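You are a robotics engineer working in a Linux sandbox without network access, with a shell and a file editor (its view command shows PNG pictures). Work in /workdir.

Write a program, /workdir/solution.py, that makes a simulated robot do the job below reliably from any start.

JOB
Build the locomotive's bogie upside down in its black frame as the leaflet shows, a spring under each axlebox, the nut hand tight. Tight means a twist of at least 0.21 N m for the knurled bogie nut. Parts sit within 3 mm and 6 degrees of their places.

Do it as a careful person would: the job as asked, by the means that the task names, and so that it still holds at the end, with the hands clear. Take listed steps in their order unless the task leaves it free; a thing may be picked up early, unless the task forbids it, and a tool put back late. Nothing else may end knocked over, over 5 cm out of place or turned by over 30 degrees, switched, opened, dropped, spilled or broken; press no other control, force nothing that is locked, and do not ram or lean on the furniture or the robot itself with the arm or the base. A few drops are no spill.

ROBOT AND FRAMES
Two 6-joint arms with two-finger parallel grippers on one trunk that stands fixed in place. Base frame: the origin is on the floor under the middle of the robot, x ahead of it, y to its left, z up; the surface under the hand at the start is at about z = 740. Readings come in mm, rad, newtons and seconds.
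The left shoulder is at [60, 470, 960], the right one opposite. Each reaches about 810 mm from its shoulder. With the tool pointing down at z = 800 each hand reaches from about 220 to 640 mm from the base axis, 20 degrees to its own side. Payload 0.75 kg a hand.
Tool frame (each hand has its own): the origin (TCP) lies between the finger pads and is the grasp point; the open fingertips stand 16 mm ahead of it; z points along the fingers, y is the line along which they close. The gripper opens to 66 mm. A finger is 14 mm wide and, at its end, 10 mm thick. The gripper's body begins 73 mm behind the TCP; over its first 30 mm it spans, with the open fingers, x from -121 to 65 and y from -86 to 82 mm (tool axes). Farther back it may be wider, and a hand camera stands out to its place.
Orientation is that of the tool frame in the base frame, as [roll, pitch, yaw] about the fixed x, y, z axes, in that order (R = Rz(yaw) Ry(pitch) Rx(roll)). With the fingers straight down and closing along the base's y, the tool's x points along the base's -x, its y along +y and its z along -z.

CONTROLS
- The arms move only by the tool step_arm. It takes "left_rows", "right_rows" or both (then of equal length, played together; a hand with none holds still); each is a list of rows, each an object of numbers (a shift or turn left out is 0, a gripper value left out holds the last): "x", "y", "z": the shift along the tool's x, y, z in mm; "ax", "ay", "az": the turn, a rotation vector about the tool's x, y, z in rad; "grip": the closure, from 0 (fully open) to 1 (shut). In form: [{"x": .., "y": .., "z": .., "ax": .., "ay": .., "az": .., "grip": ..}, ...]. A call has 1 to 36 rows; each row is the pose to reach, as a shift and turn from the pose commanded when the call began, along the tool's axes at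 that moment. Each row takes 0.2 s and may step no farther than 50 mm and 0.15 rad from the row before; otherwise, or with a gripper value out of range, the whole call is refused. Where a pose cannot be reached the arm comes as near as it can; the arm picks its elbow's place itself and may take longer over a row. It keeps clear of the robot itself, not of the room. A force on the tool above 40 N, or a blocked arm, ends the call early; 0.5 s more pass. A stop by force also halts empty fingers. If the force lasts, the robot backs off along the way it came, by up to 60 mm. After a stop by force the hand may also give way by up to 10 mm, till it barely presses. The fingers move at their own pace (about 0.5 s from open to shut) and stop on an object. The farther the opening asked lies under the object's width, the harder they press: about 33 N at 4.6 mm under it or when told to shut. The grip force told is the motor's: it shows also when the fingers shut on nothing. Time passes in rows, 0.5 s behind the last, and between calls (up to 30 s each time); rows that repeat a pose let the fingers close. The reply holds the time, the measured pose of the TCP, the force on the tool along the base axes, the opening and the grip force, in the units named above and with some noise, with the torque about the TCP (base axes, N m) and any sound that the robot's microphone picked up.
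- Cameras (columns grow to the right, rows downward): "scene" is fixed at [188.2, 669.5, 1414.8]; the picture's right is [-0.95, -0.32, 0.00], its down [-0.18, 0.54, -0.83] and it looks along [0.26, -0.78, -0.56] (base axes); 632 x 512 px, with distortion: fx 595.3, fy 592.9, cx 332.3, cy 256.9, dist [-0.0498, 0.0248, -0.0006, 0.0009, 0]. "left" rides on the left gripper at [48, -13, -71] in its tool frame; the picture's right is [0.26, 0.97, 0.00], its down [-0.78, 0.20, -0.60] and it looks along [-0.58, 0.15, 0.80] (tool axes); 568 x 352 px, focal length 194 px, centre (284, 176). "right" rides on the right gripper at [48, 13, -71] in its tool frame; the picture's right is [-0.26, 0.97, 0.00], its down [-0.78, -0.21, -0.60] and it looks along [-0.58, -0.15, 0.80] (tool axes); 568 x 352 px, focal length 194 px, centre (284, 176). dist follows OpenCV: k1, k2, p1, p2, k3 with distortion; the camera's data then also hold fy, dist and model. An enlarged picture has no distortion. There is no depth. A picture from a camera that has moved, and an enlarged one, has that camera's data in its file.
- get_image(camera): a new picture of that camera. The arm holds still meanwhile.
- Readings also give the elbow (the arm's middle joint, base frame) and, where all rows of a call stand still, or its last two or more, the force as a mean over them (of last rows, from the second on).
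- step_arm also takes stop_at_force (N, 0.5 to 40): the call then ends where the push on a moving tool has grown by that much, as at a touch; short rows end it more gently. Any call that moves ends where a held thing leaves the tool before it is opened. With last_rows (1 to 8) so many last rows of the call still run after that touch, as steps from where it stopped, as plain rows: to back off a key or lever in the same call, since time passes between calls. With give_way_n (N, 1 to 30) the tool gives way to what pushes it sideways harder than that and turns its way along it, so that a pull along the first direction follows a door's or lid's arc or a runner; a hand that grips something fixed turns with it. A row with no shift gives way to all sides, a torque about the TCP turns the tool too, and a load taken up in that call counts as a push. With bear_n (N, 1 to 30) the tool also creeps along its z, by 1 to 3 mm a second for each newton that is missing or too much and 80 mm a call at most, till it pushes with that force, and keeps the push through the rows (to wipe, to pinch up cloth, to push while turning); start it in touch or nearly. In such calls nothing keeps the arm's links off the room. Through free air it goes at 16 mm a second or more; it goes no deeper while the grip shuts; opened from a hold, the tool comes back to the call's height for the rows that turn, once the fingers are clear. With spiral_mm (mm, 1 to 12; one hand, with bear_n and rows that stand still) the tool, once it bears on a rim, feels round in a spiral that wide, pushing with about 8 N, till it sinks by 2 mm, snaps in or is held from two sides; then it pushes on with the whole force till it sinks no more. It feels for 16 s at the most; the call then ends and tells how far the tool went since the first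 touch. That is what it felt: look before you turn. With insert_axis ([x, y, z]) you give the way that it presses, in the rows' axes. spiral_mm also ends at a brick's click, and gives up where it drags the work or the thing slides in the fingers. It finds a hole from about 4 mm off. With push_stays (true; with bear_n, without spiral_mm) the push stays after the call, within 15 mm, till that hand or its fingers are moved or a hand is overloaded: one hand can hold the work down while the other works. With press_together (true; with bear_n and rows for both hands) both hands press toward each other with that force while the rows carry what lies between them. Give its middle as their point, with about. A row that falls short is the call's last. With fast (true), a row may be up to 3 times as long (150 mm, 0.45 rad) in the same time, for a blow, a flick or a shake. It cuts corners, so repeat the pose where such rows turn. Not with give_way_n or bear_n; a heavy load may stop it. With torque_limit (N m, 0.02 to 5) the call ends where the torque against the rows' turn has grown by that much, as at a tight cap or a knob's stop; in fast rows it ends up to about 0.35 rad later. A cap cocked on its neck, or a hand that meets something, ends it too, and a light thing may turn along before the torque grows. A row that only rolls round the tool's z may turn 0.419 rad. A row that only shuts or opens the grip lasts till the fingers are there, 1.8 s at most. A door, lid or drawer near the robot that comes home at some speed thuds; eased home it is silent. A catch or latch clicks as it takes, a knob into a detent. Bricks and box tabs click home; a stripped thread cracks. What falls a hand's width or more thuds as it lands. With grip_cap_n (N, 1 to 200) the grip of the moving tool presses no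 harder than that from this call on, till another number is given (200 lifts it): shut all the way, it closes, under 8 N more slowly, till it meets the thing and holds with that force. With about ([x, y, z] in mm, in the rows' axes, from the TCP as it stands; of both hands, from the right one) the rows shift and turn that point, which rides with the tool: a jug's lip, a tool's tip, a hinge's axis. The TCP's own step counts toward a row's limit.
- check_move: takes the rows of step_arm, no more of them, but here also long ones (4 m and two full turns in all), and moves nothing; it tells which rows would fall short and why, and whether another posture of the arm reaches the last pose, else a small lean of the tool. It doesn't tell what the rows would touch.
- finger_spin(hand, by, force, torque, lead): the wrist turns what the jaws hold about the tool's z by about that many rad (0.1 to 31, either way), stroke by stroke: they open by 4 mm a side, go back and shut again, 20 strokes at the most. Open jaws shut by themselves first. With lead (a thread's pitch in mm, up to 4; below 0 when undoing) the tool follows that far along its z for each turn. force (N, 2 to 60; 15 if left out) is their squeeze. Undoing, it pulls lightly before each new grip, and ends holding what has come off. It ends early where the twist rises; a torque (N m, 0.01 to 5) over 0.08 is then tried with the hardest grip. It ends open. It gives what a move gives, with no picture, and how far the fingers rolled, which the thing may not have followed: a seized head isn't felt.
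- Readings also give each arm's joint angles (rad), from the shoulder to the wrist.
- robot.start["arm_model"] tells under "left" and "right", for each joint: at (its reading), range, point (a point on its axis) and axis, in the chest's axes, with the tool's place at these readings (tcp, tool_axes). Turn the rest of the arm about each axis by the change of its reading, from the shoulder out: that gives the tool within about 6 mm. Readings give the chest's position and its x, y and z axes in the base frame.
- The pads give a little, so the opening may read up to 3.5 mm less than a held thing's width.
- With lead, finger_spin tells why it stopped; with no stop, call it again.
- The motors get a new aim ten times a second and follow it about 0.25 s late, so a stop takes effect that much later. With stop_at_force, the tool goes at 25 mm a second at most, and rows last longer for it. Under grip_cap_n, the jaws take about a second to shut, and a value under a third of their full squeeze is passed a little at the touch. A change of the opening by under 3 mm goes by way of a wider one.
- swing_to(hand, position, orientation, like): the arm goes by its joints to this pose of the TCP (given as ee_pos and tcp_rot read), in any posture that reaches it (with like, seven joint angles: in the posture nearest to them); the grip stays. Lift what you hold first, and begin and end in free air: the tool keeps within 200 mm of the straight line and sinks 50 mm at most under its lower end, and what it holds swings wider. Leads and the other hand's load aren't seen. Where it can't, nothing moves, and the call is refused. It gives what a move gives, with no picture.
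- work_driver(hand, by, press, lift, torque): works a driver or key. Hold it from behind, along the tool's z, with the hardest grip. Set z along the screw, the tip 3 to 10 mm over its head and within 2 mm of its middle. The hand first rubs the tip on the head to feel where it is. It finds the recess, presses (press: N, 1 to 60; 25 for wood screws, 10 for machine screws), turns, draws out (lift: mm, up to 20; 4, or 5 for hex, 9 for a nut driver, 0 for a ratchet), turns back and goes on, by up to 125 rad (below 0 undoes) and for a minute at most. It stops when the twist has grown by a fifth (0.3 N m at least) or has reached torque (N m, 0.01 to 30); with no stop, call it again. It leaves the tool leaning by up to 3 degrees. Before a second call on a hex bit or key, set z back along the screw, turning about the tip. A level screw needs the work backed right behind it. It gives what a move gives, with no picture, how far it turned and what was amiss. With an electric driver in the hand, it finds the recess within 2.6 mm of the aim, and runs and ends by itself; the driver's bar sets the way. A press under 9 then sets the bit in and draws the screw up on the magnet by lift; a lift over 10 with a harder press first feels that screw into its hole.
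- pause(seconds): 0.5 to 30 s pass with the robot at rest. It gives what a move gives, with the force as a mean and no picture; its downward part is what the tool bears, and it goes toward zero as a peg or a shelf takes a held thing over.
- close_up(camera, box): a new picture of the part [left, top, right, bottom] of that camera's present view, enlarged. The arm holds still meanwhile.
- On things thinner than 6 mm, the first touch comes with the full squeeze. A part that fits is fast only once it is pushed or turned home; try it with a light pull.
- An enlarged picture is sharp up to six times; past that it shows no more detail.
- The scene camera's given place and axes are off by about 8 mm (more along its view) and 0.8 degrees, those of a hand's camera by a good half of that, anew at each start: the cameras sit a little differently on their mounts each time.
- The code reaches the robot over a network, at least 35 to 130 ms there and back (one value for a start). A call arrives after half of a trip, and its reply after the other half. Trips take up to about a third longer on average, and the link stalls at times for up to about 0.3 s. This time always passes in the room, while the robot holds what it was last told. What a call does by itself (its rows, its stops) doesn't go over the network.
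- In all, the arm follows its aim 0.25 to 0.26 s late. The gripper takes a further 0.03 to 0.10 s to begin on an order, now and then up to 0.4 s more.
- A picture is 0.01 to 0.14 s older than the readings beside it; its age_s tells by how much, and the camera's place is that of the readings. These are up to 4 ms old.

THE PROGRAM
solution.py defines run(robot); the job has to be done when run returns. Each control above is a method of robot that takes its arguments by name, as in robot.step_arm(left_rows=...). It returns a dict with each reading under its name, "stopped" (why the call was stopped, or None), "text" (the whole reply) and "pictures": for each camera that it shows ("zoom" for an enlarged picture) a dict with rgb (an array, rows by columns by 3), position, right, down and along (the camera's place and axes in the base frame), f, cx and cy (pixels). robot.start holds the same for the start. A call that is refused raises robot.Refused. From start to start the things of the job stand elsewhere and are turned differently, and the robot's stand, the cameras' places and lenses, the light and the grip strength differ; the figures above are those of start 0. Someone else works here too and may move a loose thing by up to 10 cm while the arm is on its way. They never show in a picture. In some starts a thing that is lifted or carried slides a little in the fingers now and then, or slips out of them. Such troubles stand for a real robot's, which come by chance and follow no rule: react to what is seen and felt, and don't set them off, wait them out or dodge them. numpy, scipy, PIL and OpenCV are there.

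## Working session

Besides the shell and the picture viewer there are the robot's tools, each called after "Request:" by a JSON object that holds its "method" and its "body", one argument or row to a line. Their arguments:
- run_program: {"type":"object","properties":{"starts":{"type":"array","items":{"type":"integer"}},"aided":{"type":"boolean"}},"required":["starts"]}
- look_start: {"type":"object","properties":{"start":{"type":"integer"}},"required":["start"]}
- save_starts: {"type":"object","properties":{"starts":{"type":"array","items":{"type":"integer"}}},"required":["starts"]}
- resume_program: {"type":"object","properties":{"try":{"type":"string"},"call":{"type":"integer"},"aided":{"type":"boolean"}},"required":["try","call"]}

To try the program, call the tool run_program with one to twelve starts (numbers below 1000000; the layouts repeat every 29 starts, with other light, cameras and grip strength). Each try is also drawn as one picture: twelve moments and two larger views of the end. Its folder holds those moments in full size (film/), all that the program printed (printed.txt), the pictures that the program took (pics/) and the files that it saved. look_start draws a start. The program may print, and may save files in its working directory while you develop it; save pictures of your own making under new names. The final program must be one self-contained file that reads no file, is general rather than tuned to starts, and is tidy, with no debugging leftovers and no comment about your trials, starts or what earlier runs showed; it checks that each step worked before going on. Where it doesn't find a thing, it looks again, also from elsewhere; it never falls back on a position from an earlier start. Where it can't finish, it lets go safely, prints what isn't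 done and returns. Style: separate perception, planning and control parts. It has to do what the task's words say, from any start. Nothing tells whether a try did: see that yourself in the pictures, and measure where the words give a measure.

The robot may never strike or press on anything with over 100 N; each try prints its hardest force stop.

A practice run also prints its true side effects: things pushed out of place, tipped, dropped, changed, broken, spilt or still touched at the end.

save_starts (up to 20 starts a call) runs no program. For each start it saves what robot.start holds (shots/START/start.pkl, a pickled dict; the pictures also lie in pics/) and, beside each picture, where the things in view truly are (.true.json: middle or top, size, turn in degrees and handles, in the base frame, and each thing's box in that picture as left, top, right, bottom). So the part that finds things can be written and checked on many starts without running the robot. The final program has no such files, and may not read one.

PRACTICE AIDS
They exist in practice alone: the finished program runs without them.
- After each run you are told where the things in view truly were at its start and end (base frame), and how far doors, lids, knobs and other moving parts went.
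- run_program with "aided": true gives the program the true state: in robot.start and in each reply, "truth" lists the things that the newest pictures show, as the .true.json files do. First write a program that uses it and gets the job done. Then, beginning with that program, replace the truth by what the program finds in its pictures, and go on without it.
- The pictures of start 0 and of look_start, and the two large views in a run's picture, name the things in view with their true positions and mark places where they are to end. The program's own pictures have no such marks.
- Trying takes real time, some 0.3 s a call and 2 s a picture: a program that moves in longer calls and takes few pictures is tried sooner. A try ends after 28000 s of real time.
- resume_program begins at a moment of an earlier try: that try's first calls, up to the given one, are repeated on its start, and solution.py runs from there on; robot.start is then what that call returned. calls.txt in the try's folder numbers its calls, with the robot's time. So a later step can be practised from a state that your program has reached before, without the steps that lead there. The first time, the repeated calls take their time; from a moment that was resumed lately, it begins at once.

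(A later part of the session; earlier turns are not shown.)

```bash
cd /workdir; cat src/h_eyes.py
```

```text
# ======================================================================================
# Control: getting to know the hands and the table
# ======================================================================================

def varied(arm, tools, count):
    """So many of the poses, as unlike in their joints as can be, in an order that is quick to visit."""
    joints = arm.chain.joints(np.array(tools)) * vec(2, 3, 2, 2, 2, 0.8)
    chosen = [int(np.argmin(np.linalg.norm(joints - np.median(joints, 0), axis=1)))]
    while len(chosen) < min(count, len(tools)):
        chosen.append(int(np.linalg.norm(joints[:, None] - joints[chosen], axis=2).min(1).argmax()))
    return [tools[index] for index in sorted(chosen, key=lambda index: joints[index, 5])]


def parking(arm):
    return pose((320, arm.chain.shoulder[1], 1020), pointing())


VIEWING_LEANS = [(0, 0)] + [(lean, aside) for lean in (12, 24, 36, 46) for aside in (-60, -30, 0, 30, 60)] + [
    (12, aside) for aside in (120, 180, 240)]


class Bench:
    """The two arms and what they know of the table."""

    def __init__(self, robot):
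        self.robot = robot
        self.left, self.right = Arm(robot, "left"), Arm(robot, "right")
        self.calibration = Calibration([self.left, self.right])
        self.overviews, self.stock, self.move = [], None, None

    def soar(self, arm, goal):
        """Go to a pose high above everything on the table."""
        arm.follow(arm.chain.sweep(arm.tool, goal), BRISK)

    def park(self, arm):
        if self.stock:
            self.cross(arm, parking(arm))
        else:
            self.soar(arm, parking(arm))

    def find_board(self, arm):
        side = np.sign(arm.chain.shoulder[1])
        for x, y, z, yaw, lean in ((330, 70, 1040, 0, 15), (330, 180, 1080, -35, 25), (380, 20, 1000, -20, 0)):
            self.soar(arm, pose((x, side * y, z), pointing(side * rad(yaw), rad(lean), side * rad(yaw))))
            view = arm.look()
            guess = spot_board(view)
            fit = fit_board(view, guess.pose, rough=True)
            log("board", arm.side, guess.score, fit.score, fit.count, fit.pose[:3, 3])  # DEV
            if guess.score > 0.3 and fit.score > 0.5 and fit.count > 170:
                return view, fit
        raise Trouble("the parts board was not found")

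    def calibrate(self, arm):
        """Look at the board from many postures, and at the fingertips."""
        calibration = self.calibration
        view, fit = self.find_board(arm)
        calibration.add(arm, view, fit, "board")
        calibration.solve()
        centre = flat_pose(*calibration.things["board"])[:3, 3]
        tools = [arm.facing(centre, pointing(rad(yaw), rad(lean), arm.chain.bearing(centre) + rad(aside)), distance)
                 for yaw in range(0, 360, 30) for lean in (0, 15, 30, 42) for aside in (-35, 0, 35)
                 for distance in (270, 340)]
        tools = [tool for tool in tools if arm.chain.slack(tool) > 0.03 and tool[2, 3] > TABLE + 165
                 and 290 < tool[0, 3] < centre[0] + 40 and abs(arm.chain.joints(tool)[5]) < 2.3]
        seen_fingers = False
        for index, tool in enumerate(varied(arm, tools, 8)):
            self.soar(arm, tool)
            view = arm.look()
            self.overviews.append((arm, view))
            fit = fit_board(view, flat_pose(*calibration.things["board"]), rough=True)
            log("  view", fit.score, fit.count, view.joints)  # DEV
            if fit.score > 0.5 and fit.count > 120:
                calibration.add(arm, view, fit, "board")
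            if index > 1 and not seen_fingers:
                views = [arm.look(apply(arm.tool, (PAD_X, side * 36, 12)), 4) for side in (1, -1)]
                fit = fit_fingers(views)
                log("  fingers", fit.score)  # DEV
                seen_fingers = fit.score > 0.8
                if seen_fingers:
                    calibration.add(arm, views[0], fit)
            misfits = calibration.solve()
        log(misfits, calibration.values * np.r_[[57.3] * 6, 1, 1, 1, [57.3] * 3], calibration.things)  # DEV

    def get_to_know(self):
        """Calibrate both arms, map the table and find the parts."""
        for arm, other in ((self.left, self.right), (self.right, self.left)):
            self.park(other)
            self.calibrate(arm)
        for arm, view in self.overviews:
            arm.orient(view)
        views, self.overviews = [view for _, view in reversed(self.overviews)], []
        self.stock = Stock(Ground(flat_pose(*self.calibration.things["board"]), views))
        for view in views:
            self.stock.add_large(view.screened([]), views)
        self.search(self.stock.missing, None)

    # ---- getting about ----

    def cross(self, arm, goal):
        """Take the hand, and what it holds, over everything to the goal; after a stop, higher and more slowly."""
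        move = self.move if self.move and self.move.arm is arm else None
        room = self.stock.room(move and move.part)
        load = move and apply(inverse(move.grasp), move.part.kind.shape.vertices)
        for stops in range(5):
            try:
                way = room.route(arm.chain, arm.tool, goal, arm.gap, load, 25 * stops)
                if move and (arm.stalls_on(way) or stops and overload(arm.read, arm.load) > -0.6):
                    for stage in room.hoisting(arm.chain, arm.tool, arm.gap, load, arm.load):
                        arm.follow(stage, CARRYING / 2 / (1 + stops / 2), trust=0)
                        log("  hoist", arm.tool[:3, 3], arm.read, overload(arm.read, arm.load), arm.reply[arm.side + "_force"])  # DEV
                    way = room.route(arm.chain, arm.tool, goal, arm.gap, load, 25 * stops)
                return arm.follow(way, (CARRYING if move else BRISK) / (1 + stops))
            except Stopped:
                pass
            finally:
                if move:
                    self.feel_hold(move)
        raise Trouble("the arm was stopped on its way")

    def feel_hold(self, move):
        """Note where the carried part now is, provided that the fingers still hold it."""
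        move.part.pose = move.arm.tool @ inverse(move.grasp)
        if not move.is_held():
            raise Trouble(f"the {move.part.kind.name} has left the fingers")

    def travel(self, arm, goal):
        """Cross to the goal when the other hand has made way."""
        other = self.left if arm is self.right else self.right
        if norm(other.tool[:3, 3] - parking(other)[:3, 3]) > 30:
            self.park(other)
        self.cross(arm, goal)

    def viewpoint(self, arm, target, distance, without=None, shunned=(), upright=0.0):
        """A tool pose with a steep, free view of the target, if any, and not from the shunned places."""
        room, outward = self.stock.room(without, self.move and self.move.part), arm.chain.bearing(target)
        tools = np.array([arm.facing(target, pointing(rad(yaw), rad(lean), outward + rad(aside)), distance)
                          for yaw in range(0, 360, 20) for lean, aside in VIEWING_LEANS])
        costs = posture_cost(arm.chain, tools)
        tools, costs = tools[np.isfinite(costs)], costs[np.isfinite(costs)]
        if not len(tools):
            return None
        cameras = tools @ arm.mount
        sights = unit(cameras[:, :3, 3] - target)
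        rays = (target + circle(4, 4))[:, None, None] + sights[:, None] * np.arange(6, 150, 3)[:, None]
        costs = 0.1 * costs + np.arccos(sights[:, 2]) + 2 * (rays[..., 2] < at(room.tops, rays)).any(2).mean(0)
        costs += upright * np.abs(cameras[:, 0, 0]) + 0.1 * np.abs(arm.chain.joints(tools) - arm.read).max(1)
        for eye in shunned:
            costs += np.maximum(1 - np.linalg.norm(sights - unit(eye - target), axis=1) / 0.45, 0)
        costs += np.where(room.lack(tools, arm.gap) < 0, 0, np.inf)
        return tools[costs.argmin()] if np.isfinite(costs.min()) else None

    def face(self, arms, target, distance, **wishes):
        """Bring the first of the arms that can see the target to where it does."""
        for arm, farther in itertools.product(arms, (0, 50, 110)):
            tool = self.viewpoint(arm, target, distance + farther, **wishes)
            if tool is not None:
                self.travel(arm, tool)
                return arm
        return None

    def arms_for(self, point):
        return sorted((self.left, self.right), key=lambda arm: norm(point - arm.chain.shoulder) + 90 * (arm is self.left))

    # ---- searching ----

    def scan(self, arms, target, distance, shunned):
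        """Look over a stretch of the table for the parts that are missing."""
        stock = self.stock
        arm = self.face(arms, target, distance, shunned=shunned, upright=0.5)
        if arm:
            if arm.gap > 25:
                arm.open_to(14)
            if set(stock.missing()) & set(LARGE):
                stock.add_large(arm.look())
            view = arm.look(target + distance / 330 * corners((-95, -140, 0), (95, 140, 0)))
            shunned.append(view.eye)
            for kind in stock.missing():
                for spot in stock.spots(kind, view) if kind in SMALL else ():
                    if kind in stock.missing():
                        fit = recognise(kind, arm.look(spot + corners((-25, -25, 0), (25, 25, 0))), spot, stock.ground, stock.bodies())
                        log("  spot", kind.name, spot, fit.score, fit.pose[:3, 3])  # DEV
                        note_fit(STATE["view"], kind, fit)  # DEV
                        stock.note(kind, fit)

    def clear_up_doubts(self):
        """Look from near by at the spots that may be missing parts."""
        stock, checked = self.stock, []
        doubts, stock.doubts = sorted(stock.doubts, key=lambda doubt: -doubt.margin), []
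        for doubt in doubts:
            known = [part.middle for part in stock.parts + [other for other in checked if other.kind is doubt.kind]]
            if doubt.kind in stock.missing() and all(norm(doubt.middle - point) > 11 for point in known) and len(checked) < 6:
                checked.append(doubt)
                arm = self.face(self.arms_for(doubt.middle), doubt.middle, 170)
                if arm:
                    fit = stock.refit(doubt, arm.look(doubt.surroundings))
                    log("  doubt", doubt.kind.name, doubt.middle, doubt.score, fit.score)  # DEV
                    note_fit(STATE["view"], doubt.kind, fit)  # DEV
                    stock.note(doubt.kind, fit)
        stock.doubts = []

    def search(self, wanted, near):
        """Scan about the point, if one is given, and then the whole table twice, while wanted() holds."""
        board = self.stock.ground.board
        rounds = [[(apply(board, (x * way, y, 5)), 330) for y, way in rows for x in columns] for rows, columns in (
            (((-50, 1), (-290, -1), (190, 1)), (-130, 0, 130)), (((250, -1), (70, 1), (-170, -1), (-390, 1)), (-170, -60, 60, 160)))]
        if near is not None:
            near = vec(*near[:2], TABLE + 5)
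            rounds = [[(near, 300)], [(near + shift, 330) for shift in circle(1, 4) * (110, 130, 0)]] + [
                sorted(stations, key=lambda station: norm(station[0] - near)) for stations in rounds]
        shunned = []
        for index, stations in enumerate(rounds):
            earlier = list(shunned)
            for target, distance in stations:
                if wanted():
                    seen_from = list(earlier) * (index > 0)
                    self.scan(self.arms_for(target), target, distance, seen_from)
                    shunned += seen_from[-1:]
            self.clear_up_doubts()
        log("stock", [(part.kind.name, part.middle, round(part.score, 2)) for part in self.stock.loose()], [k.name for k in self.stock.missing()])  # DEV
```

```bash
cd /workdir; cat src/i_job.py
```

```text
# ======================================================================================
# Control: the job
# ======================================================================================

STROKE, MOST_ATTEMPTS = 2.6, 18
RUNNING_TWIST, HARD_TWIST, PROOF_TWIST = 0.18, 0.38, (0.22, 0.26)
SEATED = {SPRING: 0.4, AXLEBOX: 0.42, WHEEL_SET: 0.45, KEEP_PLATE: 0.55, WASHER: 0.6, NUT: 0.6}
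MOST_TILT = {SPRING: 6.0, AXLEBOX: 6.0, WHEEL_SET: 1.3, KEEP_PLATE: 3.0, WASHER: 6.0}
TRAVEL_OF_RIM = vec(1, 1, 1, 100, 100, 100)
FEELING_ROUND = [(0, 0), (0, 0), (1.5, 0), (-1.5, 0), (0, 1.5), (0, -1.5)]


class Job(Bench):
    """Builds the bogie step by step, looking before and after each."""

    def __init__(self, robot):
        super().__init__(robot)
        self.seats, self.planner = seats_in_order(), None

    def empty_seats(self):
        return [seat for seat in self.seats if not seat.part]

    def build(self):
        """Work on the first empty seat till none is left, or till one has taken too many attempts."""
        if not self.planner:
            self.get_to_know()
            self.planner = Planner(self.stock, self.left, self.right)
        upset = False
        while self.empty_seats():
            seat = self.empty_seats()[0]
            if not seat.attempts: checkpoint(self)  # DEV
            seat.attempts += 1
            if seat.attempts > MOST_ATTEMPTS:
                raise Trouble(f"the {seat.kind.name} could not be fitted")
            try:
                if upset:
                    self.recover()
                upset = False
                self.work_on(seat)
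            except Trouble as trouble:
                log("TROUBLE", trouble)  # DEV
                if seat.attempts < 6: checkpoint(self, "trouble")  # DEV
                upset = True

    def work_on(self, seat):
        """Make one move that brings a part to the seat or nearer to it."""
        move = self.choose(seat)
        if not move:
            log("DEAD END", seat.kind.name)  # DEV
            seat.attempts += MOST_ATTEMPTS // 3
            self.stock.parts = [part for part in self.stock.parts if part.seat or part.kind is not seat.kind]
            return
        log("PLAN", move.part.kind.name, move.arm.side, "seat" if move.seat else "table", "askew" * move.askew, move.start[:3, 3], move.goal[:3, 3], "cost %.2f" % move.cost, "lean", np.degrees(lean_of(np.array([move.pick, move.goal @ move.grasp]))), move.width, move.opening, move.release, inverse(move.grasp)[:3, 3], "t", move.arm.reply["time_s"], "cpu", cpu())  # DEV
        astray = self.stock.in_frame(move.part)
        if move.seat and seat.kind in LARGE and not self.preview(move):
            return
        try:
            if not self.pick_up(move):
                return
            if move.seat:
                self.insert(move)
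            else:
                self.put_down(move)
        except Stopped:
            self.planner.mishaps.append(move.goal @ move.grasp if self.move else move.pick)
            raise
        if astray and move.part.kind is WHEEL_SET:
            for under in self.seats:
                if under.kind is AXLEBOX and under.part and under.position[0] == seat.position[0]:
                    self.inspect(self.right, under.part, under)

    def choose(self, seat):
        """The next move for the seat, or None; what is needed for it and not known is searched for."""
        stock = self.stock
        if FRAME in stock.missing() or not any(part.kind is seat.kind for part in stock.loose()):
            self.search(lambda: {FRAME, seat.kind} & set(stock.missing()), None)
        return None if FRAME in stock.missing() else self.planner.next_move(seat)

    # ---- taking ----

    def lose(self, part):
        """Forget the part's place, and search for it from there."""
        log("LOST", part.kind.name, part.middle)  # DEV
        self.stock.parts.remove(part)
        self.search(lambda: part.kind in self.stock.missing(), part.middle)

    def sight(self, arm, part):
        """Look at the part from where the hand is; tells whether it is there."""
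        view = arm.look(part.surroundings)
        fit = self.stock.refit(part, view)
        log("  sight", fit.score, fit.flat, fit.pose[:3, 3], fit.pose[:3, 3] - part.middle, truth_near(part, self))  # DEV
        note_fit(view, part.kind, fit)  # DEV
        change = difference(aligned(part.kind, fit.pose, part.pose), part.pose)
        unmoved = norm(change[:3]) < 4 and norm(change[3:]) < rad(10) and not part.misses
        seen = fit.score > SURE[part.kind] - 0.07 or unmoved and fit.score > SEATED[part.kind]
        if seen:
            part.pose = fit.pose
        return seen

    def pick_up(self, move):
        """Take the part as planned; tells whether that could be done."""
        arm, part, kind = move.arm, move.part, move.part.kind
        arm.open_to(min(OPENING, move.opening + 12))
        self.travel(arm, arm.chain.within_reach(hover_over(kind, move.pick)))
        if not self.sight(arm, part):
            if not (self.face([arm], part.middle, 170, without=part) and self.sight(arm, part)):
                self.lose(part)
                return False
            self.travel(arm, arm.chain.within_reach(hover_over(kind, move.pick)))
        if not self.planner.adapt(move):
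            return False
        arm.open_to(move.opening)
        arm.follow([arm.chain.within_reach(tool) for tool in
                    line(arm.tool, backed(move.pick, APPROACH)) + line(backed(move.pick, APPROACH), backed(move.pick, 9))])
        above = arm.ease(move.pick[:3, 3], aside=0.9, stride=5.0)
        if above < 5:
            arm.open_to(0)
        log("  grip", above, arm.gap, move.width, difference(arm.tool, move.pick) * np.r_[1, 1, 1, 57, 57, 57])  # DEV
        if above >= 5 or not move.is_held():
            part.misses += 1
            self.planner.mishaps.append(move.pick)
            arm.open_to(move.opening)
            arm.go_straight(backed(arm.tool, APPROACH))
            if part.misses == 3:
                self.lose(part)
            return False
        off = inverse(move.start) @ arm.tool
        move.grasp = shifted(move.grasp, (off[:3, 3] - move.grasp[:3, 3]) @ move.grasp[:3, [0, 2]] @ move.grasp[:3, [0, 2]].T)
        self.move = move
        arm.bear(kind.weight)
        if kind in LARGE:
            arm.heave(10)
        else:
            arm.go_straight(raised(arm.tool, 12), 40)
        return True

    def check_hold(self, move):
        """Look at the part in the hand and note how it is held."""
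        arm, part = move.arm, move.part
        self.feel_hold(move)
        view = arm.look(part.box)
        fit = fit_held(part.kind, view, move.grasp)
        log("  held", fit.score, fit.count, difference(inverse(view.tool) @ fit.pose, inverse(move.grasp)) * np.r_[1, 1, 1, 57, 57, 57], truth_held(part, self, view, fit))  # DEV
        note_fit(view, part.kind, fit)  # DEV
        if fit.score > 0.4:
            part.pose, move.grasp = fit.pose, inverse(fit.pose) @ view.tool
        return view

    def let_go(self, move):
        arm = move.arm
        arm.bear(0.0)
        move.part.pose, self.move = arm.tool @ inverse(move.grasp), None
        arm.open_to(move.release)

    def put_down(self, move):
        arm, part = move.arm, move.part
        self.travel(arm, raised(move.goal @ move.grasp, 25))
        if not move.askew:
            self.check_hold(move)
        goal = move.goal @ move.grasp
        goal = raised(goal, max(0.0, 0.8 - self.stock.room().height(goal[None], move.release)[0]))
        arm.go_straight(raised(goal, 9))
        arm.ease(goal[:3, 3], aside=3.0, above=0.7, stride=4.5)
        self.let_go(move)
        part.pose, part.misses = levelled(part.kind, part.pose), 0
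        part.pose = raised(part.pose, -self.stock.ground.float_of(*part.body))
        arm.go_straight(raised(backed(arm.tool, 10), 14), 50)

    # ---- fitting ----

    def sight_frame(self, arm, *zoomed):
        """Look at the frame from where the hand is; tells whether it is there."""
        view = arm.look()
        fit = self.stock.refit_frame([view, *zoomed])
        log("  frame", fit.score, fit.count, difference(fit.pose, self.stock.frame.pose) * np.r_[1, 1, 1, 57, 57, 57], "z", fit.pose[2, 3])  # DEV
        note_fit(view, FRAME, fit)  # DEV
        seen = fit.score > SURE[FRAME] - 0.12 and fit.count > 120
        if seen:
            self.stock.move_frame(fit.pose)
        return seen

    def find_frame(self, arm):
        """Look for the frame from higher up, and then from other sides."""
        stock, eyes = self.stock, []
        self.travel(arm, arm.chain.within_reach(raised(arm.tool, TABLE + 240 - arm.tool[2, 3])))
        for _ in range(4):
            view = arm.look()
            fit = stock.refit_frame([view])
            if fit.score < SURE[FRAME]:
                fit = stock.hunt_frame(view)
            log("  hunt", fit.score, fit.count, difference(fit.pose, stock.frame.pose) * np.r_[1, 1, 1, 57, 57, 57])  # DEV
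            note_fit(view, FRAME, fit)  # DEV
            if fit.score > SURE[FRAME] and fit.count > 300:
                return stock.move_frame(fit.pose)
            eyes.append(view.eye)
            self.face([arm], stock.frame.middle, 330, shunned=eyes)
        raise Trouble("the frame was not found")

    def preview(self, move):
        """Measure the frame from where a large part, which may hide it, is to be held.

        Tells whether the move still suits the frame.
        """
        arm, before = move.arm, self.stock.frame.pose
        arm.open_to(move.width)
        self.travel(arm, arm.chain.within_reach(raised(move.goal @ move.grasp, move.seat.clear + 9)))
        if not self.sight_frame(arm):
            self.find_frame(arm)
            return False
        move.goal = self.stock.frame.pose @ inverse(before) @ move.goal
        return norm(difference(self.stock.frame.pose, before) * TRAVEL_OF_RIM) < 15

    def follow_frame(self, move, *zoomed):
        """Look for the frame under the held part; tells whether it was seen without leaving the place.

        What shows past the keep plate, and at times past a wheel, only serves to confirm the preview.
        """
        arm, kind, frame = move.arm, move.part.kind, self.stock.frame
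        if kind is not KEEP_PLATE and self.sight_frame(arm, *zoomed):
            return True
        if kind in SMALL:
            self.find_frame(arm)
            return False
        fit = self.stock.fit_bogie(frame.pose, [arm.look()], (7, 5, 3, 2))
        log("  frame?", fit.score, fit.count, difference(fit.pose, frame.pose) * np.r_[1, 1, 1, 57, 57, 57])  # DEV
        if fit.score < 0.38 or norm(difference(fit.pose, frame.pose) * TRAVEL_OF_RIM) > 5:
            self.planner.mishaps.append(move.goal @ move.grasp)
            raise Trouble("the frame does not show where it was")
        return True

    def reach_frame(self, move):
        """Bring the part high over its seat; if the frame or the hold has changed much, plan the placing anew."""
        arm, stock, before, grasp = move.arm, self.stock, self.stock.frame.pose, move.grasp
        in_frame = inverse(before) @ move.goal
        self.travel(arm, arm.chain.within_reach(raised(move.goal @ move.grasp, move.seat.clear + 34 - move.seat.drop)))
        self.check_hold(move)
        self.follow_frame(move)
        slip = difference(inverse(move.grasp), inverse(grasp))
        if norm(difference(stock.frame.pose, before) * TRAVEL_OF_RIM) > 15 or norm(slip[:3]) > 2.5 or norm(slip[3:]) > rad(4):
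            anew = self.planner.into_frame(move.part, move.start, move.seat, held=move)
            log("  anew", anew and anew.cost)  # DEV
            if not anew:
                raise Trouble(f"the {move.part.kind.name} needs another grasp")
            in_frame, move.release = inverse(stock.frame.pose) @ anew.goal, anew.release
        return raised(in_frame, -move.seat.drop)

    def line_up(self, move, in_frame):
        """Hold the part over its seat, by the pictures; returns the tool's pose with the part seated."""
        arm, seat = move.arm, move.seat
        for _ in range(5):
            hover = arm.chain.within_reach(raised(self.stock.frame.pose @ in_frame @ move.grasp, seat.clear + 9))
            if norm(difference(hover, arm.tool)[:2]) > 12:
                self.travel(arm, hover)
            else:
                arm.go_straight(hover)
            if self.follow_frame(move, self.check_hold(move)):
                goal = self.stock.frame.pose @ in_frame @ move.grasp
                off = difference(arm.tool, raised(goal, seat.clear + 9))
                if norm(off[:2]) < 4.5 and -4 < off[2] < 10 and norm(off[3:]) < rad(1.8):
                    return goal
        raise Trouble(f"the {move.part.kind.name} could not be lined up")

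    def lower(self, arm, goal, seat):
        """Take the part down till it is to be let go, or till something bars the way."""
        point = goal[:3, 3]
        if arm.tool[2, 3] - point[2] > seat.entry + 16:
            arm.go_straight(raised(goal, seat.entry + 11), 40)
        arm.ease(point + (seat.entry + 3) * EZ, aside=0.5, above=1.5)
        height = max(seat.entry - 5.5, seat.drop)
        if arm.ease(point + height * EZ, aside=2.0, above=1.2, stride=4.5) > 2.5:
            return
        while height > seat.drop + 8:
            height -= 7
            arm.go_straight(raised(goal, height), GENTLE, trust=0.2)
            if arm.tool[2, 3] - point[2] > height + 4.5:
                return
        arm.ease(point + (seat.drop + 0.3) * EZ, aside=2.5, stride=4.5)

    def insert(self, move):
        arm, part, seat = move.arm, move.part, move.seat
        in_frame = self.reach_frame(move)
        for x, y in FEELING_ROUND:
            goal = shifted(self.line_up(move, in_frame), self.stock.frame.pose[:3, :3] @ (x, y, 0))
            self.lower(arm, goal, seat)
            if arm.tool[2, 3] - goal[2, 3] < seat.guided:
                log("  down", arm.tool[2, 3] - goal[2, 3])  # DEV
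                break
            log("  BARRED", arm.tool[2, 3] - goal[2, 3])  # DEV
            arm.go_straight(raised(arm.tool, goal[2, 3] + seat.clear + 9 - arm.tool[2, 3]), 40)
        else:
            raise Trouble(f"the {part.kind.name} does not go in")
        if part.kind is NUT:
            checkpoint(self, "nut")  # DEV
            self.screw_on(move)
        self.let_go(move)
        arm.go_straight(raised(arm.tool, seat.clear + 12), 50)
        if part.kind is not NUT:
            self.inspect(arm, part, seat)

    def inspect(self, arm, part, seat):
        """Look, from three sides if need be, whether the part sits in its seat; if not, it stays loose."""
        stock, eyes, fits = self.stock, [], []
        seat.part = part.seat = None
        arm.open_to(45)
        for _ in range(3):
            part.pose = stock.frame.pose @ seat.pose
            self.face([arm], part.middle, 150 if part.kind in SMALL else 200, without=part, shunned=eyes)
            if not self.sight_frame(arm):
                self.find_frame(arm)
                continue
            part.pose = stock.frame.pose @ seat.pose
            view = arm.look(part.box)
            fit = stock.fit_seated(part, view)
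            off = difference(fit.pose, part.pose)
            log("  SEATED", part.kind.name, fit.score, fit.count, off * np.r_[1, 1, 1, 57, 57, 57], truth_near(part, self))  # DEV
            note_fit(view, part.kind, fit)  # DEV
            in_place = norm(off[:2]) < 3 and abs(off[2]) < 3.5 and abs(off[5]) < rad(6 if part.kind in SMALL else 3.5)
            if fit.score > SEATED[part.kind] and in_place and norm(off[3:5]) < rad(MOST_TILT[part.kind]):
                seat.part, part.seat = part, seat
                return
            eyes.append(view.eye)
            fits.append(fit)
        log("  UNSEATED")  # DEV
        best = max(fits, key=lambda fit: fit.score, default=None)
        if best and best.score > SEATED[part.kind]:
            part.pose = best.pose
        else:
            self.lose(part)

    # ---- the nut ----

    def twist(self, arm, angle, step, limit):
        """Turn the wrist on; tells whether the twist rose to the limit."""
        try:
            arm.roll(angle, step, torque_limit=limit)
        except Stopped as stop:
            log("  stroke STOP", "torque" in str(stop), limit, arm.read[5], arm.reply[arm.side + "_torque"], arm.gap)  # DEV
            return "torque" in str(stop)
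        log("  stroke", limit, arm.read[5], arm.reply[arm.side + "_torque"], arm.gap, arm.reply[arm.side + "_grip_force"])  # DEV
        return False

    def grip_anew(self, move):
        """Open, turn the wrist back, and close on the nut where it now shows; tells whether that is far down."""
        arm, nut = move.arm, move.part
        for _ in range(4):
            try:
                arm.open_to(max(move.release, move.width + 7))
                arm.roll(-STROKE - arm.read[5])
                fit = self.stock.fit_seated(nut, arm.look(nut.box))
                log("  nut", fit.score, fit.pose[:3, 3] - nut.middle, apply(inverse(self.stock.frame.pose), fit.pose[:3, 3]), truth_near(nut, self), nut_turn())  # DEV
                if fit.score > SEATED[NUT]:
                    nut.pose = pose(fit.pose[:3, 3], nut.pose[:3, :3])
                arm.ease(nut.middle + norm(move.grasp[:3, 3]) * EZ, aside=0.6, above=1.2)
                arm.open_to(0)
            except Stopped:
                continue
            if move.is_held():
                return nut.middle[2] - self.stock.frame.middle[2] < move.seat.position[2] + 3
        self.stock.parts.remove(nut)
        raise Trouble("the nut is not on its stud")

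    def screw_on(self, move):
        """Run the nut down with strokes of the wrist, pull it tight, and prove that with a new grip.

        From here on the nut is not a thing to be carried: it would take the whole bogie along.
        """
        arm, nut, seat = move.arm, move.part, move.seat
        proof = float(np.clip(0.0135 * arm.reply[arm.side + "_grip_force"], *PROOF_TWIST))
        self.feel_hold(move)
        self.move, move.grasp = None, pose(move.grasp[2, 3] * EZ, move.grasp[:3, :3])
        self.grip_anew(move)
        for stroke in range(20):
            met = self.twist(arm, STROKE - arm.read[5], 0.25, RUNNING_TWIST)
            if self.grip_anew(move) and met or stroke > 11:
                self.twist(arm, 1.05, 0.03, HARD_TWIST)
                if self.grip_anew(move) and self.twist(arm, 0.6, 0.03, proof):
                    seat.part, nut.seat = nut, seat
                    measure_tightness(self, move)  # DEV
                    return
                self.grip_anew(move)
        seat.attempts = MOST_ATTEMPTS
        raise Trouble("the nut does not get tight")

    # ---- when things go wrong ----

    def free_hands(self):
        """Put down what is held, and draw back from the table; returns the part that has left the fingers, if any."""
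        move = self.move
        if move and move.is_held():
            move.arm.go_straight(raised(move.arm.tool, 25), 40)
            self.move = self.planner.setting_aside(move)
            return self.put_down(self.move)
        for arm in (self.left, self.right):
            arm.bear(0.0)
            if arm.tool[2, 3] < TABLE + 150:
                arm.open_to(arm.gap + 8)
                arm.go_straight(raised(backed(arm.tool, 10), 20), 50)
        self.move = None
        return move and move.part

    def recover(self):
        lost = self.free_hands()
        if lost:
            self.lose(lost)

    def withdraw(self):
        """Leave the work with empty hands, and take them well away from it."""
        for _ in range(4):
            try:
                self.free_hands()
                for arm in (self.right, self.left):
                    self.park(arm)
                return
            except Trouble as trouble:
                print("While withdrawing:", trouble)


def run(robot):
    job = Job(robot)
    try:
        job.build()
        print("The bogie is built and its nut is tight.")
    except (Trouble, robot.Refused) as trouble:
        print(f"Not done: {trouble}. Still to be fitted:", ", ".join(seat.kind.name for seat in job.empty_seats()))
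        log("END", trouble)  # DEV
    finally:
        job.withdraw()
        log("FINISHED t", job.right.reply["time_s"], "cpu", cpu())  # DEV
```

```bash
cd /workdir; cat src/f_task.py
```

```text
# ======================================================================================
# Planning: how to take a part, and where to put it
# ======================================================================================

def contacts(a, b, across=(0 * EX,)):
    return np.vstack([np.linspace(a, b, 11) + shift for shift in across])


def holds_of(kind):
    """The ways to pinch the kind: middle, closing axis, width, where the pads touch it (from the
    middle), the share of that to be covered, the depths in the hand to try, and a cost."""
    end_ring = circle(1.0, 12)
    if kind is SPRING:
        return [(0 * EZ, EY, 11.7, contacts(-6.5 * EZ, 6.5 * EZ), 0.6, (10, 11.5, 13, 14, 15), 0),
                (0 * EZ, EZ, 14.0, 5 * end_ring, 0.6, (10, 12, 14), 0.3)]
    if kind is AXLEBOX:
        upright = (-10 * EZ, 10 * EZ)
        return [(0 * EZ, EY, 18.6, contacts(*upright, (-5 * EX, 0 * EX, 5 * EX)), 0.5, (8, 11, 14, 17, 20), 0),
                (0 * EZ, EX, 30.0, contacts(*upright, (-8 * EY, 8 * EY)), 0.25, (7, 10, 13, 16, 19), 0.3)] + [
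                (0 * EZ, side * EZ, 22.0, contacts(-8 * EY, 8 * EY, (-7 * EX, 7 * EX)), 0.3, (9, 12), 1.5) for side in (1, -1)]
    if kind is WASHER:
        return [(0 * EZ, EY, 22.6, contacts(-1.5 * EZ, 1.5 * EZ), 0.9, (11, 12.3, 13.6, 14.6), 0)]
    if kind is NUT:
        return [(3 * EZ, EY, 27.8, contacts(-5.5 * EZ, 5.5 * EZ), 0.85, (5, 8, 10, 12, 14), 0)] + [
            (0 * EZ, side * EZ, 18.0, 7 * end_ring, 0.5, (6, 9, 12), 0.3) for side in (1, -1)]
    if kind is WHEEL_SET:
        return [(z * EZ, EY, 13.0, contacts(-4 * EZ, 4 * EZ), 0.6, (6,), 0.06 * abs(z)) for z in (0, 7)] + [
            (vec(31, 0, 47.5), side * EZ, 11.0, contacts(-4 * EX, 4 * EX), 0.6, (2,), 3.0) for side in (1, -1)]
    if kind is KEEP_PLATE:
        return [(y * EY, EX, 44.0, contacts(-3.5 * EZ, 3.5 * EZ), 0.9, (8, 10.5, 13), 0.04 * abs(y)) for y in (0, 8, -8)] + [
            (vec(x, 30, -2.3), side * EY, 12.0, contacts(-4 * EX, 4 * EX), 0.6, (9, 12, 14.5), 1 + 0.02 * abs(x))
            for x in (-45, -35, 35, 45) for side in (1, -1)]
    return [(30 * EY + 42 * EZ + x * EX, side * EY, 11.8, contacts(-4 * EZ, 4 * EZ), 0.6, (4,), 0)
            for x in (-20, 20) for side in (1, -1)]


@functools.lru_cache(maxsize=None)
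def grasps_of(kind):
    """All grasps of the kind: the tool's poses in the part's axes, the widths and the costs."""
    tools, widths, costs = [], [], []
    for middle, closing, width, touched, wanted, depths, cost in holds_of(kind):
        first = unit(np.cross(closing, EX if abs(closing[0]) < 0.5 else EY))
        for angle in np.radians(np.arange(0, 360, 7.5)):
            along = turn(angle * closing) @ first
            axes = np.c_[np.cross(closing, along), closing, along]
            for aside, depth in itertools.product((0, 2.5, -2.5, 4.5, -4.5, 6.5, -6.5) if kind in SMALL else (0,), depths):
                x, _, z = (touched @ axes + (aside, 0, depth)).T
                covered = np.clip(np.minimum(7 - np.abs(x), TIP - z) / 4, 0, 1).mean() / wanted
                if covered > 0.2:
                    tools.append(pose(middle - axes @ (aside, 0, depth), axes))
                    widths.append(width)
                    costs.append(cost + 0.06 * abs(aside) + 0.01 * depth + 3 * max(0.0, 1 - covered) ** 2)
    tools = (kind.twins[:, None] @ np.array(tools)).reshape(-1, 4, 4)
    distinct = np.unique(tools[:, :3].reshape(-1, 12).round(2) + 0.0, axis=0, return_index=True)[1]
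    return tools[distinct], np.take(widths, distinct, mode="wrap"), np.take(costs, distinct, mode="wrap")


def skewed_grasps(kind, place):
    """Grasps that meet the lying part askew. They will do to bring it nearer, but not to turn or fit it."""
    grasps, widths, costs = grasps_of(kind)
    up, skews = kind.rest_of(place)[1], np.radians((-30, -20, -10, 10, 20, 30))
    level = np.abs(grasps[:, :3, 1] @ up) < 0.3
    return (np.concatenate([pose(rotation=turn(skew * up)) @ grasps[level] for skew in skews]),
            np.concatenate([widths[level] + kind.shape.radius * abs(skew) for skew in skews]),
            np.concatenate([costs[level] + 1 + 4 * abs(skew) for skew in skews]))


def squared(kind, place):
    """The same pose, a round part being spun so that its y axis lies level."""
    if len(kind.twins) == len(TWOFOLD):
        return place
    axis = place[:3, 2]
    level = unit(np.cross(axis, EZ if abs(axis[2]) < 0.999 else EX))
    return pose(place[:3, 3], np.c_[np.cross(level, axis), level, axis])


def aligned(kind, place, like):
    """The same pose, as the twin that is turned least from the other pose."""
    twins = place @ kind.twins
    place = twins[np.einsum("nij,ij->n", twins[:, :3, :3], like[:3, :3]).argmax()]
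    if len(kind.twins) == len(TWOFOLD):
        return place
    return pose(place[:3, 3], swing(like[:3, 2], place[:3, 2]) @ like[:3, :3])


def stances(kind, rest):
    """The part's orientations in that rest, but for turns about the vertical."""
    turned = pose(rotation=kind.lying(kind.rests[rest][0], 0)) @ kind.twins
    return turned[np.unique(turned[:, 2, :3].round(3) + 0.0, axis=0, return_index=True)[1]]


@functools.lru_cache(maxsize=None)
def underside(kind, rest):
    """Points on the part's lower side, as it lies in that rest on the origin."""
    place = stances(kind, rest)[0]
    box = apply(place, kind.shape.box_corners)
    axes = [np.linspace(a, b, 2 + int((b - a) / step)) for a, b, step in zip(box.min(0), box.max(0), (8, 8, 3))]
    points = np.stack(np.meshgrid(*axes), -1).reshape(-1, 3)
    points = points[kind.shape.distance(apply(inverse(place), points)) < 2.5]
    return points[np.unique(points[:, :2], axis=0, return_index=True)[1]] - box[:, 2].min() * EZ


def lean_of(tools):
    return np.arccos(np.clip(-tools[..., 2, 2], -1, 1))


def posture_cost(chain, tools, weight=0.0):
    """Prefers an upright hand clear of the robot's body, joints clear of their limits and an elbow that is well bent."""
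    q = chain.joints(tools)
    slack = np.minimum(q - JOINT_LOW, JOINT_HIGH - q).min(-1)
    wrist, off_platform = tools[..., :2, 3] - HAND * tools[..., :2, 2], platform_gap(tools)
    possible = (slack > 0.02) & (np.linalg.norm(wrist, axis=-1) > 235) & (wrist[..., 0] > 190) & (off_platform > 6)
    cost = 1.5 * lean_of(tools) ** 2 + 3 * np.maximum(0.15 - slack, 0) + 0.02 * np.abs(q[..., 5]) + 0.15 * q[..., 3] ** 2
    cost += 0.1 * np.maximum(26 - off_platform, 0)
    cost += (0.4 + 0.1 * weight) * (np.maximum(false_force(q, weight) - 23, 0) / 6) ** 2
    excess = overload(q, weight) + 0.1
    return np.where(possible, cost + (excess > 0) * (0.8 + 0.5 * excess), np.inf)


def crowding(clearance, least):
    cost = 6 / np.maximum(clearance, 1.0) ** 2 - 6 / FAR ** 2 + 6 * np.maximum(1 - clearance, 0)
    return np.where(clearance > least, cost, np.inf)


def cheapest(costs, count):
    """The indices of the lowest finite costs."""
    order = np.argsort(costs)[:count]
    return order[np.isfinite(costs[order])]


class Seat:
    """A place in the frame: a part's pose there, and how far above it the part first meets the frame
    (clear), has to be in line (entry), would slide home by itself (guided) and is to be let go (drop)."""

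    def __init__(self, kind, position, clear, entry, guided, drop=0.0):
        self.kind, self.position = kind, vec(*position)
        self.clear, self.entry, self.guided, self.drop = clear, entry, guided, drop
        self.yaws = {WHEEL_SET: (90, 270), WASHER: range(0, 360, 45), NUT: range(0, 360, 45)}.get(kind, (0, 180))
        self.pose = pose(position, kind.lying(kind.rests[0][0], rad(self.yaws[0])))
        self.part, self.attempts = None, 0


def seats_in_order():
    return ([Seat(SPRING, (x, y, 21), 38, 7, 3.1) for x, y in SLOTS] + [Seat(AXLEBOX, (x, y, 39), 24, 24, 13) for x, y in SLOTS]
            + [Seat(WHEEL_SET, (x, 0, 41.3), 50, 14.3, 11.6, 8.5) for x in (60, -60)]
            + [Seat(KEEP_PLATE, (0, 0, 56), 31, 26, 3.1), Seat(WASHER, (0, 0, 62), 18, 18, 10, 4.5), Seat(NUT, (0, 0, 73), 14, 14, 10.1, 7)])


class Move:
    """One pick and place: the tool's pose in the part's axes, and the part's pose where it is let go."""

    def __init__(self, arm, part, start, grasp, width, openings, goal, seat, cost):
        self.arm, self.part, self.start, self.grasp, self.width = arm, part, start, grasp, width
        self.opening, self.release = openings
        self.goal, self.seat, self.cost = goal, seat, cost
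        self.askew = False

    @property
    def pick(self):
        return self.start @ self.grasp

    def is_held(self):
        return self.width - 4.5 - 0.55 * self.askew * self.part.kind.shape.radius < self.arm.gap < self.width + 2.5


APPROACH, MOST_LEAN = 18.0, rad(53)


def hover_over(kind, tools):
    return raised(backed(tools, APPROACH), 24 if kind in SMALL else 50)


class Planner:
    """Chooses arm, grasp and placing for the parts, with a stop on the way where one move won't do."""

    STOP_COST, GOOD_COST, POOR_COST = 1.2, 2.2, 9.2
    ROOM_TO_TAKE, ROOM_TO_LEAVE = -0.3, 1.0

    def __init__(self, stock, left, right):
        self.stock, self.left, self.right = stock, left, right
        self.mishaps = []

    def pose_cost(self, arm, tools, kind):
        """The cost of the postures, and of being like those in which something went wrong."""
        costs = posture_cost(arm.chain, tools, kind.weight)
        for failed in self.mishaps:
            alike = (tools[..., :3, :3] * failed[:3, :3]).sum((-1, -2)) > 2.9
            costs += 2.5 * alike * (np.linalg.norm(tools[..., :3, 3] - failed[:3, 3], axis=-1) < 30)
        return costs

    def picks(self, arm, part, start, room, askew):
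        """The grasps that the arm reaches above the ground, with their widths and first costs."""
        grasps, widths, costs = skewed_grasps(part.kind, start) if askew else grasps_of(part.kind)
        down = grasps[:, :3, 2] @ start[2, :3] < -math.cos(MOST_LEAN)
        grasps, widths, costs = grasps[down], widths[down], costs[down]
        height = room.height(start @ grasps, widths + 8)
        costs = costs + self.pose_cost(arm, start @ grasps, part.kind) + 0.2 * np.maximum(3 - height, 0)
        keep = np.isfinite(costs) & (height > 0.4)
        return grasps[keep], widths[keep], costs[keep]

    def taking(self, arm, kind, tools, widths, room, others):
        """The cost of what stands near each pick, and the opening that leaves most room."""
        openings = np.minimum(widths[:, None] + 2 * vec(7, 4, 2.3), OPENING)
        clear = np.array([room.clearance(tools, gaps, FINGER_SKIN) for gaps in openings.T])
        opening = openings[np.arange(len(tools)), (clear + 0.05 * openings.T * (clear > 1.0)).argmax(0)]
        clear, hover = clear.max(0), hover_over(kind, tools)
        good = np.flatnonzero(clear > self.ROOM_TO_TAKE)
        if len(good):
            way = [(room, tools, opening, BODY_SKIN), (room, backed(tools, APPROACH / 2), opening, FINGER_SKIN),
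                   (room, backed(tools, APPROACH), opening, slice(None)), (others, raised(tools, 12), widths, FINGER_SKIN)]
            clear[good] = np.min([clear[good]] + [space.clearance(poses[good], gaps[good], skin) for space, poses, gaps, skin in way], 0)
        reached = arm.chain.slack(np.array([hover, raised(tools, 25)])).min(0) > -0.08
        return np.where(reached, crowding(clear, self.ROOM_TO_TAKE), np.inf), opening

    def leaving(self, arm, tools, widths, room, rise):
        """The cost of what stands near each placing, and the opening to let go with."""
        openings = np.minimum(widths[:, None] + 2 * vec(4.5, 2.5), OPENING)
        clear = np.array([room.clearance(tools, gaps, FINGER_SKIN) for gaps in openings.T])
        choice = (clear[0] < np.minimum(clear[1], 3.0)).astype(int)
        clear = clear[choice, np.arange(len(tools))]
        good = np.flatnonzero(clear > self.ROOM_TO_LEAVE)
        if len(good):
            clear[good] = np.minimum(clear[good], room.clearance(tools[good], widths[good]))
        reached = arm.chain.slack(raised(tools, rise)) > 0
        return np.where(reached, crowding(clear, self.ROOM_TO_LEAVE) + 0.3 * choice, np.inf), openings[np.arange(len(tools)), choice]

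    def settings(self, kind, grasps, widths, rest, seat):
        """The ways to set the grasped part down about the origin: the grasp's index, the part's pose, a cost."""
        ways = stances(kind, rest)
        index, way = np.nonzero(lean_of(ways @ grasps[:, None]) < MOST_LEAN + rad(20))
        places, costs = ways[way], np.zeros(len(index))
        if not len(index):
            return index, places, costs
        if kind.rests[rest][1] == 0:
            closing = (places @ grasps[index])[:, :2, 1]
            places[:, :3, :3] = Rotation.from_euler("z", np.arctan2(*closing.T)[:, None]).as_matrix() @ places[:, :3, :3]
        tools = places @ grasps[index]
        if seat:
            keep = lean_of(tools) < rad(40)
            if kind is NUT:
                keep = (lean_of(tools) < rad(1)) & (np.linalg.norm(tools[:, :2, 3], axis=1) < 0.5)
            return index[keep], raised(places[keep], seat.drop), 2 * lean_of(tools[keep]) ** 2
        steep = np.flatnonzero((lean_of(tools) > rad(25)) & (np.abs(tools[:, 2, 1]) < 0.05) & (kind in SMALL))
        hinges = unit(np.cross(tools[steep, :3, 2], -EZ))
        for tilt in (rad(10), rad(20)) if len(steep) else ():
            tipped = places[steep]
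            tipped[:, :3, :3] = Rotation.from_rotvec(tilt * hinges).as_matrix() @ tipped[:, :3, :3]
            index, places = np.r_[index, index[steep]], np.concatenate([places, tipped])
            costs = np.r_[costs, np.full(len(steep), 12 * tilt ** 2)]
        places = raised(places, -(places[:, 2, :3] @ kind.shape.vertices.T).min(1))
        tools = places @ grasps[index]
        lowest = (hand_points(tools, widths[index] + 9, OUTERMOST)[..., 2] - 2 * SKIN_ROOM[OUTERMOST]).min(1)
        drop = np.maximum(1.0 - lowest, 0)
        keep = (drop < (7 if kind is KEEP_PLATE else 5)) & (lean_of(tools) < MOST_LEAN)
        return index[keep], raised(places, drop)[keep], (costs + 0.4 * drop)[keep]

    def best_move(self, arm, part, start, rest, sites, site_costs, seat=None, held=None, ignoring=(), askew=False):
        """The cheapest move of the part from the start onto one of the sites (level poses), or None.

        Reach is reckoned for all pairs of grasp and site; the room around them only for the most
        promising ones. With held (a move under way), the grasp is given.
        """
        kind, start = part.kind, squared(part.kind, start)
        others = self.stock.room(part, *ignoring)
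        room = others.with_body(kind.shape, start)
        grasps, widths, costs = (held.grasp[None], vec(held.width), vec(0)) if held else self.picks(arm, part, start, room, askew)
        index, places, extra = self.settings(kind, grasps, widths, rest, seat)
        if not len(index) or not len(sites):
            return None
        _, samples, alike = np.unique((places @ grasps[index])[:, :3].reshape(-1, 12).round(1) + 0.0, True, True, axis=0)
        tools, alike = sites @ (places @ grasps[index])[samples, None], alike.ravel()
        placing = self.pose_cost(arm, tools, kind) + site_costs
        if seat:
            placing += 8 * np.maximum(overload(arm.chain.joints(tools), kind.weight) + 0.1, 0)
        rise = seat.clear + 8 - seat.drop if seat else 25
        opening, release = np.full(len(grasps), held.opening if held else np.nan), np.full(placing.shape, np.nan)
        for effort in itertools.count():
            picking, unseen = costs[index] + extra, np.isnan(opening[index])
            hoped, checked = picking + placing.min(1)[alike], np.where(np.isnan(release), np.inf, placing)
            known = np.where(unseen, np.inf, picking + checked.min(1)[alike])
            if known.min() <= hoped.min() + 0.05 * effort or effort > 40:
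                break
            if unseen[hoped.argmin()]:
                batch = np.unique(index[cheapest(np.where(unseen, hoped, np.inf), 60 + 12 * effort)])
                more, opening[batch] = self.taking(arm, kind, start @ grasps[batch], widths[batch], room, others)
                costs[batch] += more
            else:
                lead = np.full(len(samples), np.inf)
                np.minimum.at(lead, alike[~unseen], picking[~unseen])
                batch = cheapest(np.where(np.isnan(release), lead[:, None] + placing, np.inf).ravel(), 60 + 12 * effort)
                batch = np.unravel_index(batch, placing.shape)
                more, release[batch] = self.leaving(arm, tools[batch], widths[index[samples[batch[0]]]], others, rise)
                placing[batch] += more
        row = known.argmin()
        if np.isinf(known[row]):
            return None
        chosen, site = index[row], checked[alike[row]].argmin()
        move = Move(arm, part, start, grasps[chosen], widths[chosen], (opening[chosen], release[alike[row], site]),
                    sites[site] @ places[row], seat, known[row] - 0.8 * site_costs[site])
        move.askew = held.askew if held else askew
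        return move

    def into_frame(self, part, start, seat, **options):
        sites = np.array([self.stock.frame.pose @ pose(seat.position, rot_z(rad(yaw))) for yaw in seat.yaws])
        return self.best_move(self.right, part, start, 0, sites, np.zeros(len(sites)), seat, **options)

    def free_sites(self, arm, part, rest, away_from=(), ignoring=()):
        """Bare level places where the arm may leave the part for the right hand, and their costs."""
        kind, room, spots = part.kind, self.stock.room(part, *ignoring), GRID[4::8, 4::8].reshape(-1, 2)
        reach = {a: np.linalg.norm(spots - a.chain.shoulder[:2], axis=1) for a in (arm, self.right)}
        costs = (np.maximum(reach[self.right] - 555, 0) / 50) ** 2 + (np.maximum(reach[arm] - 570, 0) / 90) ** 2
        costs += np.linalg.norm(spots - part.middle[:2], axis=1) / 500 + 30 / (at(room.ground.room, spots) + 1)
        costs += np.maximum(330 - np.minimum(np.linalg.norm(spots, axis=1), reach[self.right]), 0) / 40
        costs += 5 * np.maximum(1 - np.linalg.norm(spots - self.stock.frame.middle[:2], axis=1) / (150 + kind.shape.radius), 0)
        for point in away_from:
            costs += 8 * (np.linalg.norm(spots - point[:2], axis=1) < 70 + kind.shape.radius)
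        usable = (costs < 12) & at(room.ground.open, spots) & (room.ground.beyond_board(spots) < 340)
        spots, costs = np.c_[spots[usable], room.ground.level(spots[usable])], costs[usable]
        turns, under = np.array([rot_z(rad(yaw)) for yaw in range(0, 360, 15)]), underside(kind, rest)
        feet, rest_of_it = (spots[:, None, None] + under[which] @ turns.transpose(0, 2, 1) for which in (under[:, 2] < 12, under[:, 2] >= 12))
        free = at(room.free, feet).min(2) * (room.ground.level(feet) == spots[:, None, None, 2]).all(2)
        free *= (rest_of_it[..., 2] + 6 > np.maximum(at(room.skyline, rest_of_it), at(room.ground.canopy, rest_of_it) + FAR)).all(2)
        costs = costs[:, None] + np.where(free > 7, 12 / np.maximum(free, 1), np.inf)
        sites, site_costs = [], []
        while len(sites) < 110 and np.isfinite(costs).any():
            best = costs.min(1).argmin()
            for yaw in np.flatnonzero(np.isfinite(costs[best])):
                sites.append(pose(spots[best], turns[yaw]))
                site_costs.append(costs[best, yaw])
            costs[np.linalg.norm(spots - spots[best], axis=1) < 45] = np.inf
        return np.array(sites), np.array(site_costs)

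    def onto_table(self, part, start, rest, away_from=(), ignoring=(), askew=False):
        """For each arm that can, its best move of the part to a free place, where it is to lie in that rest."""
        for arm in (self.right, self.left):
            if norm(start[:2, 3] - arm.chain.shoulder[:2]) < 790:
                sites = self.free_sites(arm, part, rest, away_from, ignoring)
                move = self.best_move(arm, part, start, rest, *sites, ignoring=ignoring, askew=askew)
                if move:
                    yield move

    def plan(self, part, seat, start=None, stops=2, ignoring=()):
        """The first move of the cheapest way into the seat with so many stops at most, and that way's cost."""
        start = part.pose if start is None else start
        best = self.into_frame(part, start, seat, ignoring=ignoring)
        best, cost = (best, best.cost) if best else (None, np.inf)
        lies = part.kind.rest_of(start)[0]
        ways = [(0, 0, False, self.GOOD_COST)] * (stops > 0)
        if stops > 1:
            ways += [(rest, 1, False, self.POOR_COST) for rest in {lies, 1 if lies else 0}]
            ways += [(lies, 1, True, self.POOR_COST)] * (part.kind in SMALL and part.kind.rests[lies][1] > 0)
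        for rest, more_stops, askew, good_enough in ways:
            for move in self.onto_table(part, start, rest, ignoring=ignoring, askew=askew) if cost > good_enough else ():
                if move.cost + self.STOP_COST < cost:
                    onward = self.plan(part, seat, levelled(part.kind, move.goal), more_stops, ignoring)[1]
                    if move.cost + self.STOP_COST + onward < cost:
                        best, cost = move, move.cost + self.STOP_COST + onward
        return best, cost

    def clearing(self, part, away_from):
        """The cheapest move of the part, as it lies, away from the points, or None.

        The right arm is preferred, since the places that both arms reach are few.
        """
        moves = self.onto_table(part, part.pose, part.kind.rest_of(part.pose)[0], away_from)
        return min(moves, key=lambda move: move.cost + 3 * (move.arm is self.left), default=None)

    def unblocking(self, part, seat, worth):
        """A move that takes away a thing which keeps the part from a way cheaper than worth, or None."""
        near = [other for other in self.stock.loose() if other is not part]
        wanted, cost = self.plan(part, seat, ignoring=near) if near else (None, np.inf)
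        if not cost < worth:
            return None
        gap = {other: min(norm(other.middle - place[:3, 3]) for place in (wanted.start, wanted.goal)) for other in near}
        near = sorted((other for other in near if gap[other] < 240), key=lambda other: gap[other] - other.kind.shape.radius)
        for other in near[::-1]:
            rest = [thing for thing in near if thing is not other]
            move, its_cost = self.plan(part, seat, ignoring=rest)
            if its_cost < cost + 2:
                near, wanted = rest, move
        hand = [backed(tool, distance)[:3, 3] for tool in (wanted.pick, wanted.goal @ wanted.grasp) for distance in (0, 120)]
        return next(filter(None, (self.clearing(other, hand) for other in near)), None)

    def making_room(self, seat):
        """A move that takes away a part astray in the frame, or one that the wheels would shut in; or None."""
        frame = self.stock.frame
        for part in self.stock.loose():
            points = np.abs(apply(inverse(frame.pose) @ part.pose, part.kind.shape.vertices)[:, :2])
            under_wheels = seat.kind is WHEEL_SET and (points - BOGIE_HALF).max(1).min() < (20 if part.kind in SMALL else 4)
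            move = self.clearing(part, [frame.middle]) if under_wheels or self.stock.in_frame(part) else None
            if move:
                return move
        return None

    def next_move(self, seat):
        """The move that best furthers the filling of the seat, or None."""
        move, ways = self.making_room(seat), []
        if move:
            return move
        parts = [part for part in self.stock.loose() if part.kind is seat.kind]
        for part in sorted(parts, key=lambda part: norm(part.middle - self.right.chain.shoulder) + 100 * part.misses):
            move, cost = self.plan(part, seat)
            if cost < self.POOR_COST:
                return move
            ways.append((cost, part, move))
        ways.sort(key=lambda way: way[0])
        moves = itertools.chain((self.unblocking(part, seat, cost - 5) for cost, part, _ in ways), (way[2] for way in ways))
        return next(filter(None, moves), None)

    def adapt(self, move):
        """Keep the move's grasp for the part as now seen; tells whether that is still a good one."""
        part = move.part
        start = aligned(part.kind, part.pose, move.start)
        change, move.start = difference(start, move.start), start
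        if norm(change[:3]) > 25 or norm(change[3:]) > rad(25):
            return False
        others = self.stock.room(part)
        room, pick, widths = others.with_body(part.kind.shape, start), move.pick[None], vec(move.width)
        cost, opening = self.taking(move.arm, part.kind, pick, widths, room, others)
        move.opening, height = opening[0], room.height(pick, opening)[0]
        log("  adapt", change * np.r_[1, 1, 1, 57, 57, 57], cost, height)  # DEV
        return cost[0] < max(6.0, move.cost + 2) and height > -0.5 and move.arm.chain.slack(move.pick) > 0

    def setting_aside(self, held):
        """A move that puts what the hand holds on a free place, or else back where it lay."""
        part = held.part
        for rest in range(len(part.kind.rests)):
            move = self.best_move(held.arm, part, held.start, rest, *self.free_sites(held.arm, part, rest), held=held)
            if move:
                return move
        held.goal, held.release, held.seat = held.start, held.opening, None
        return held
```

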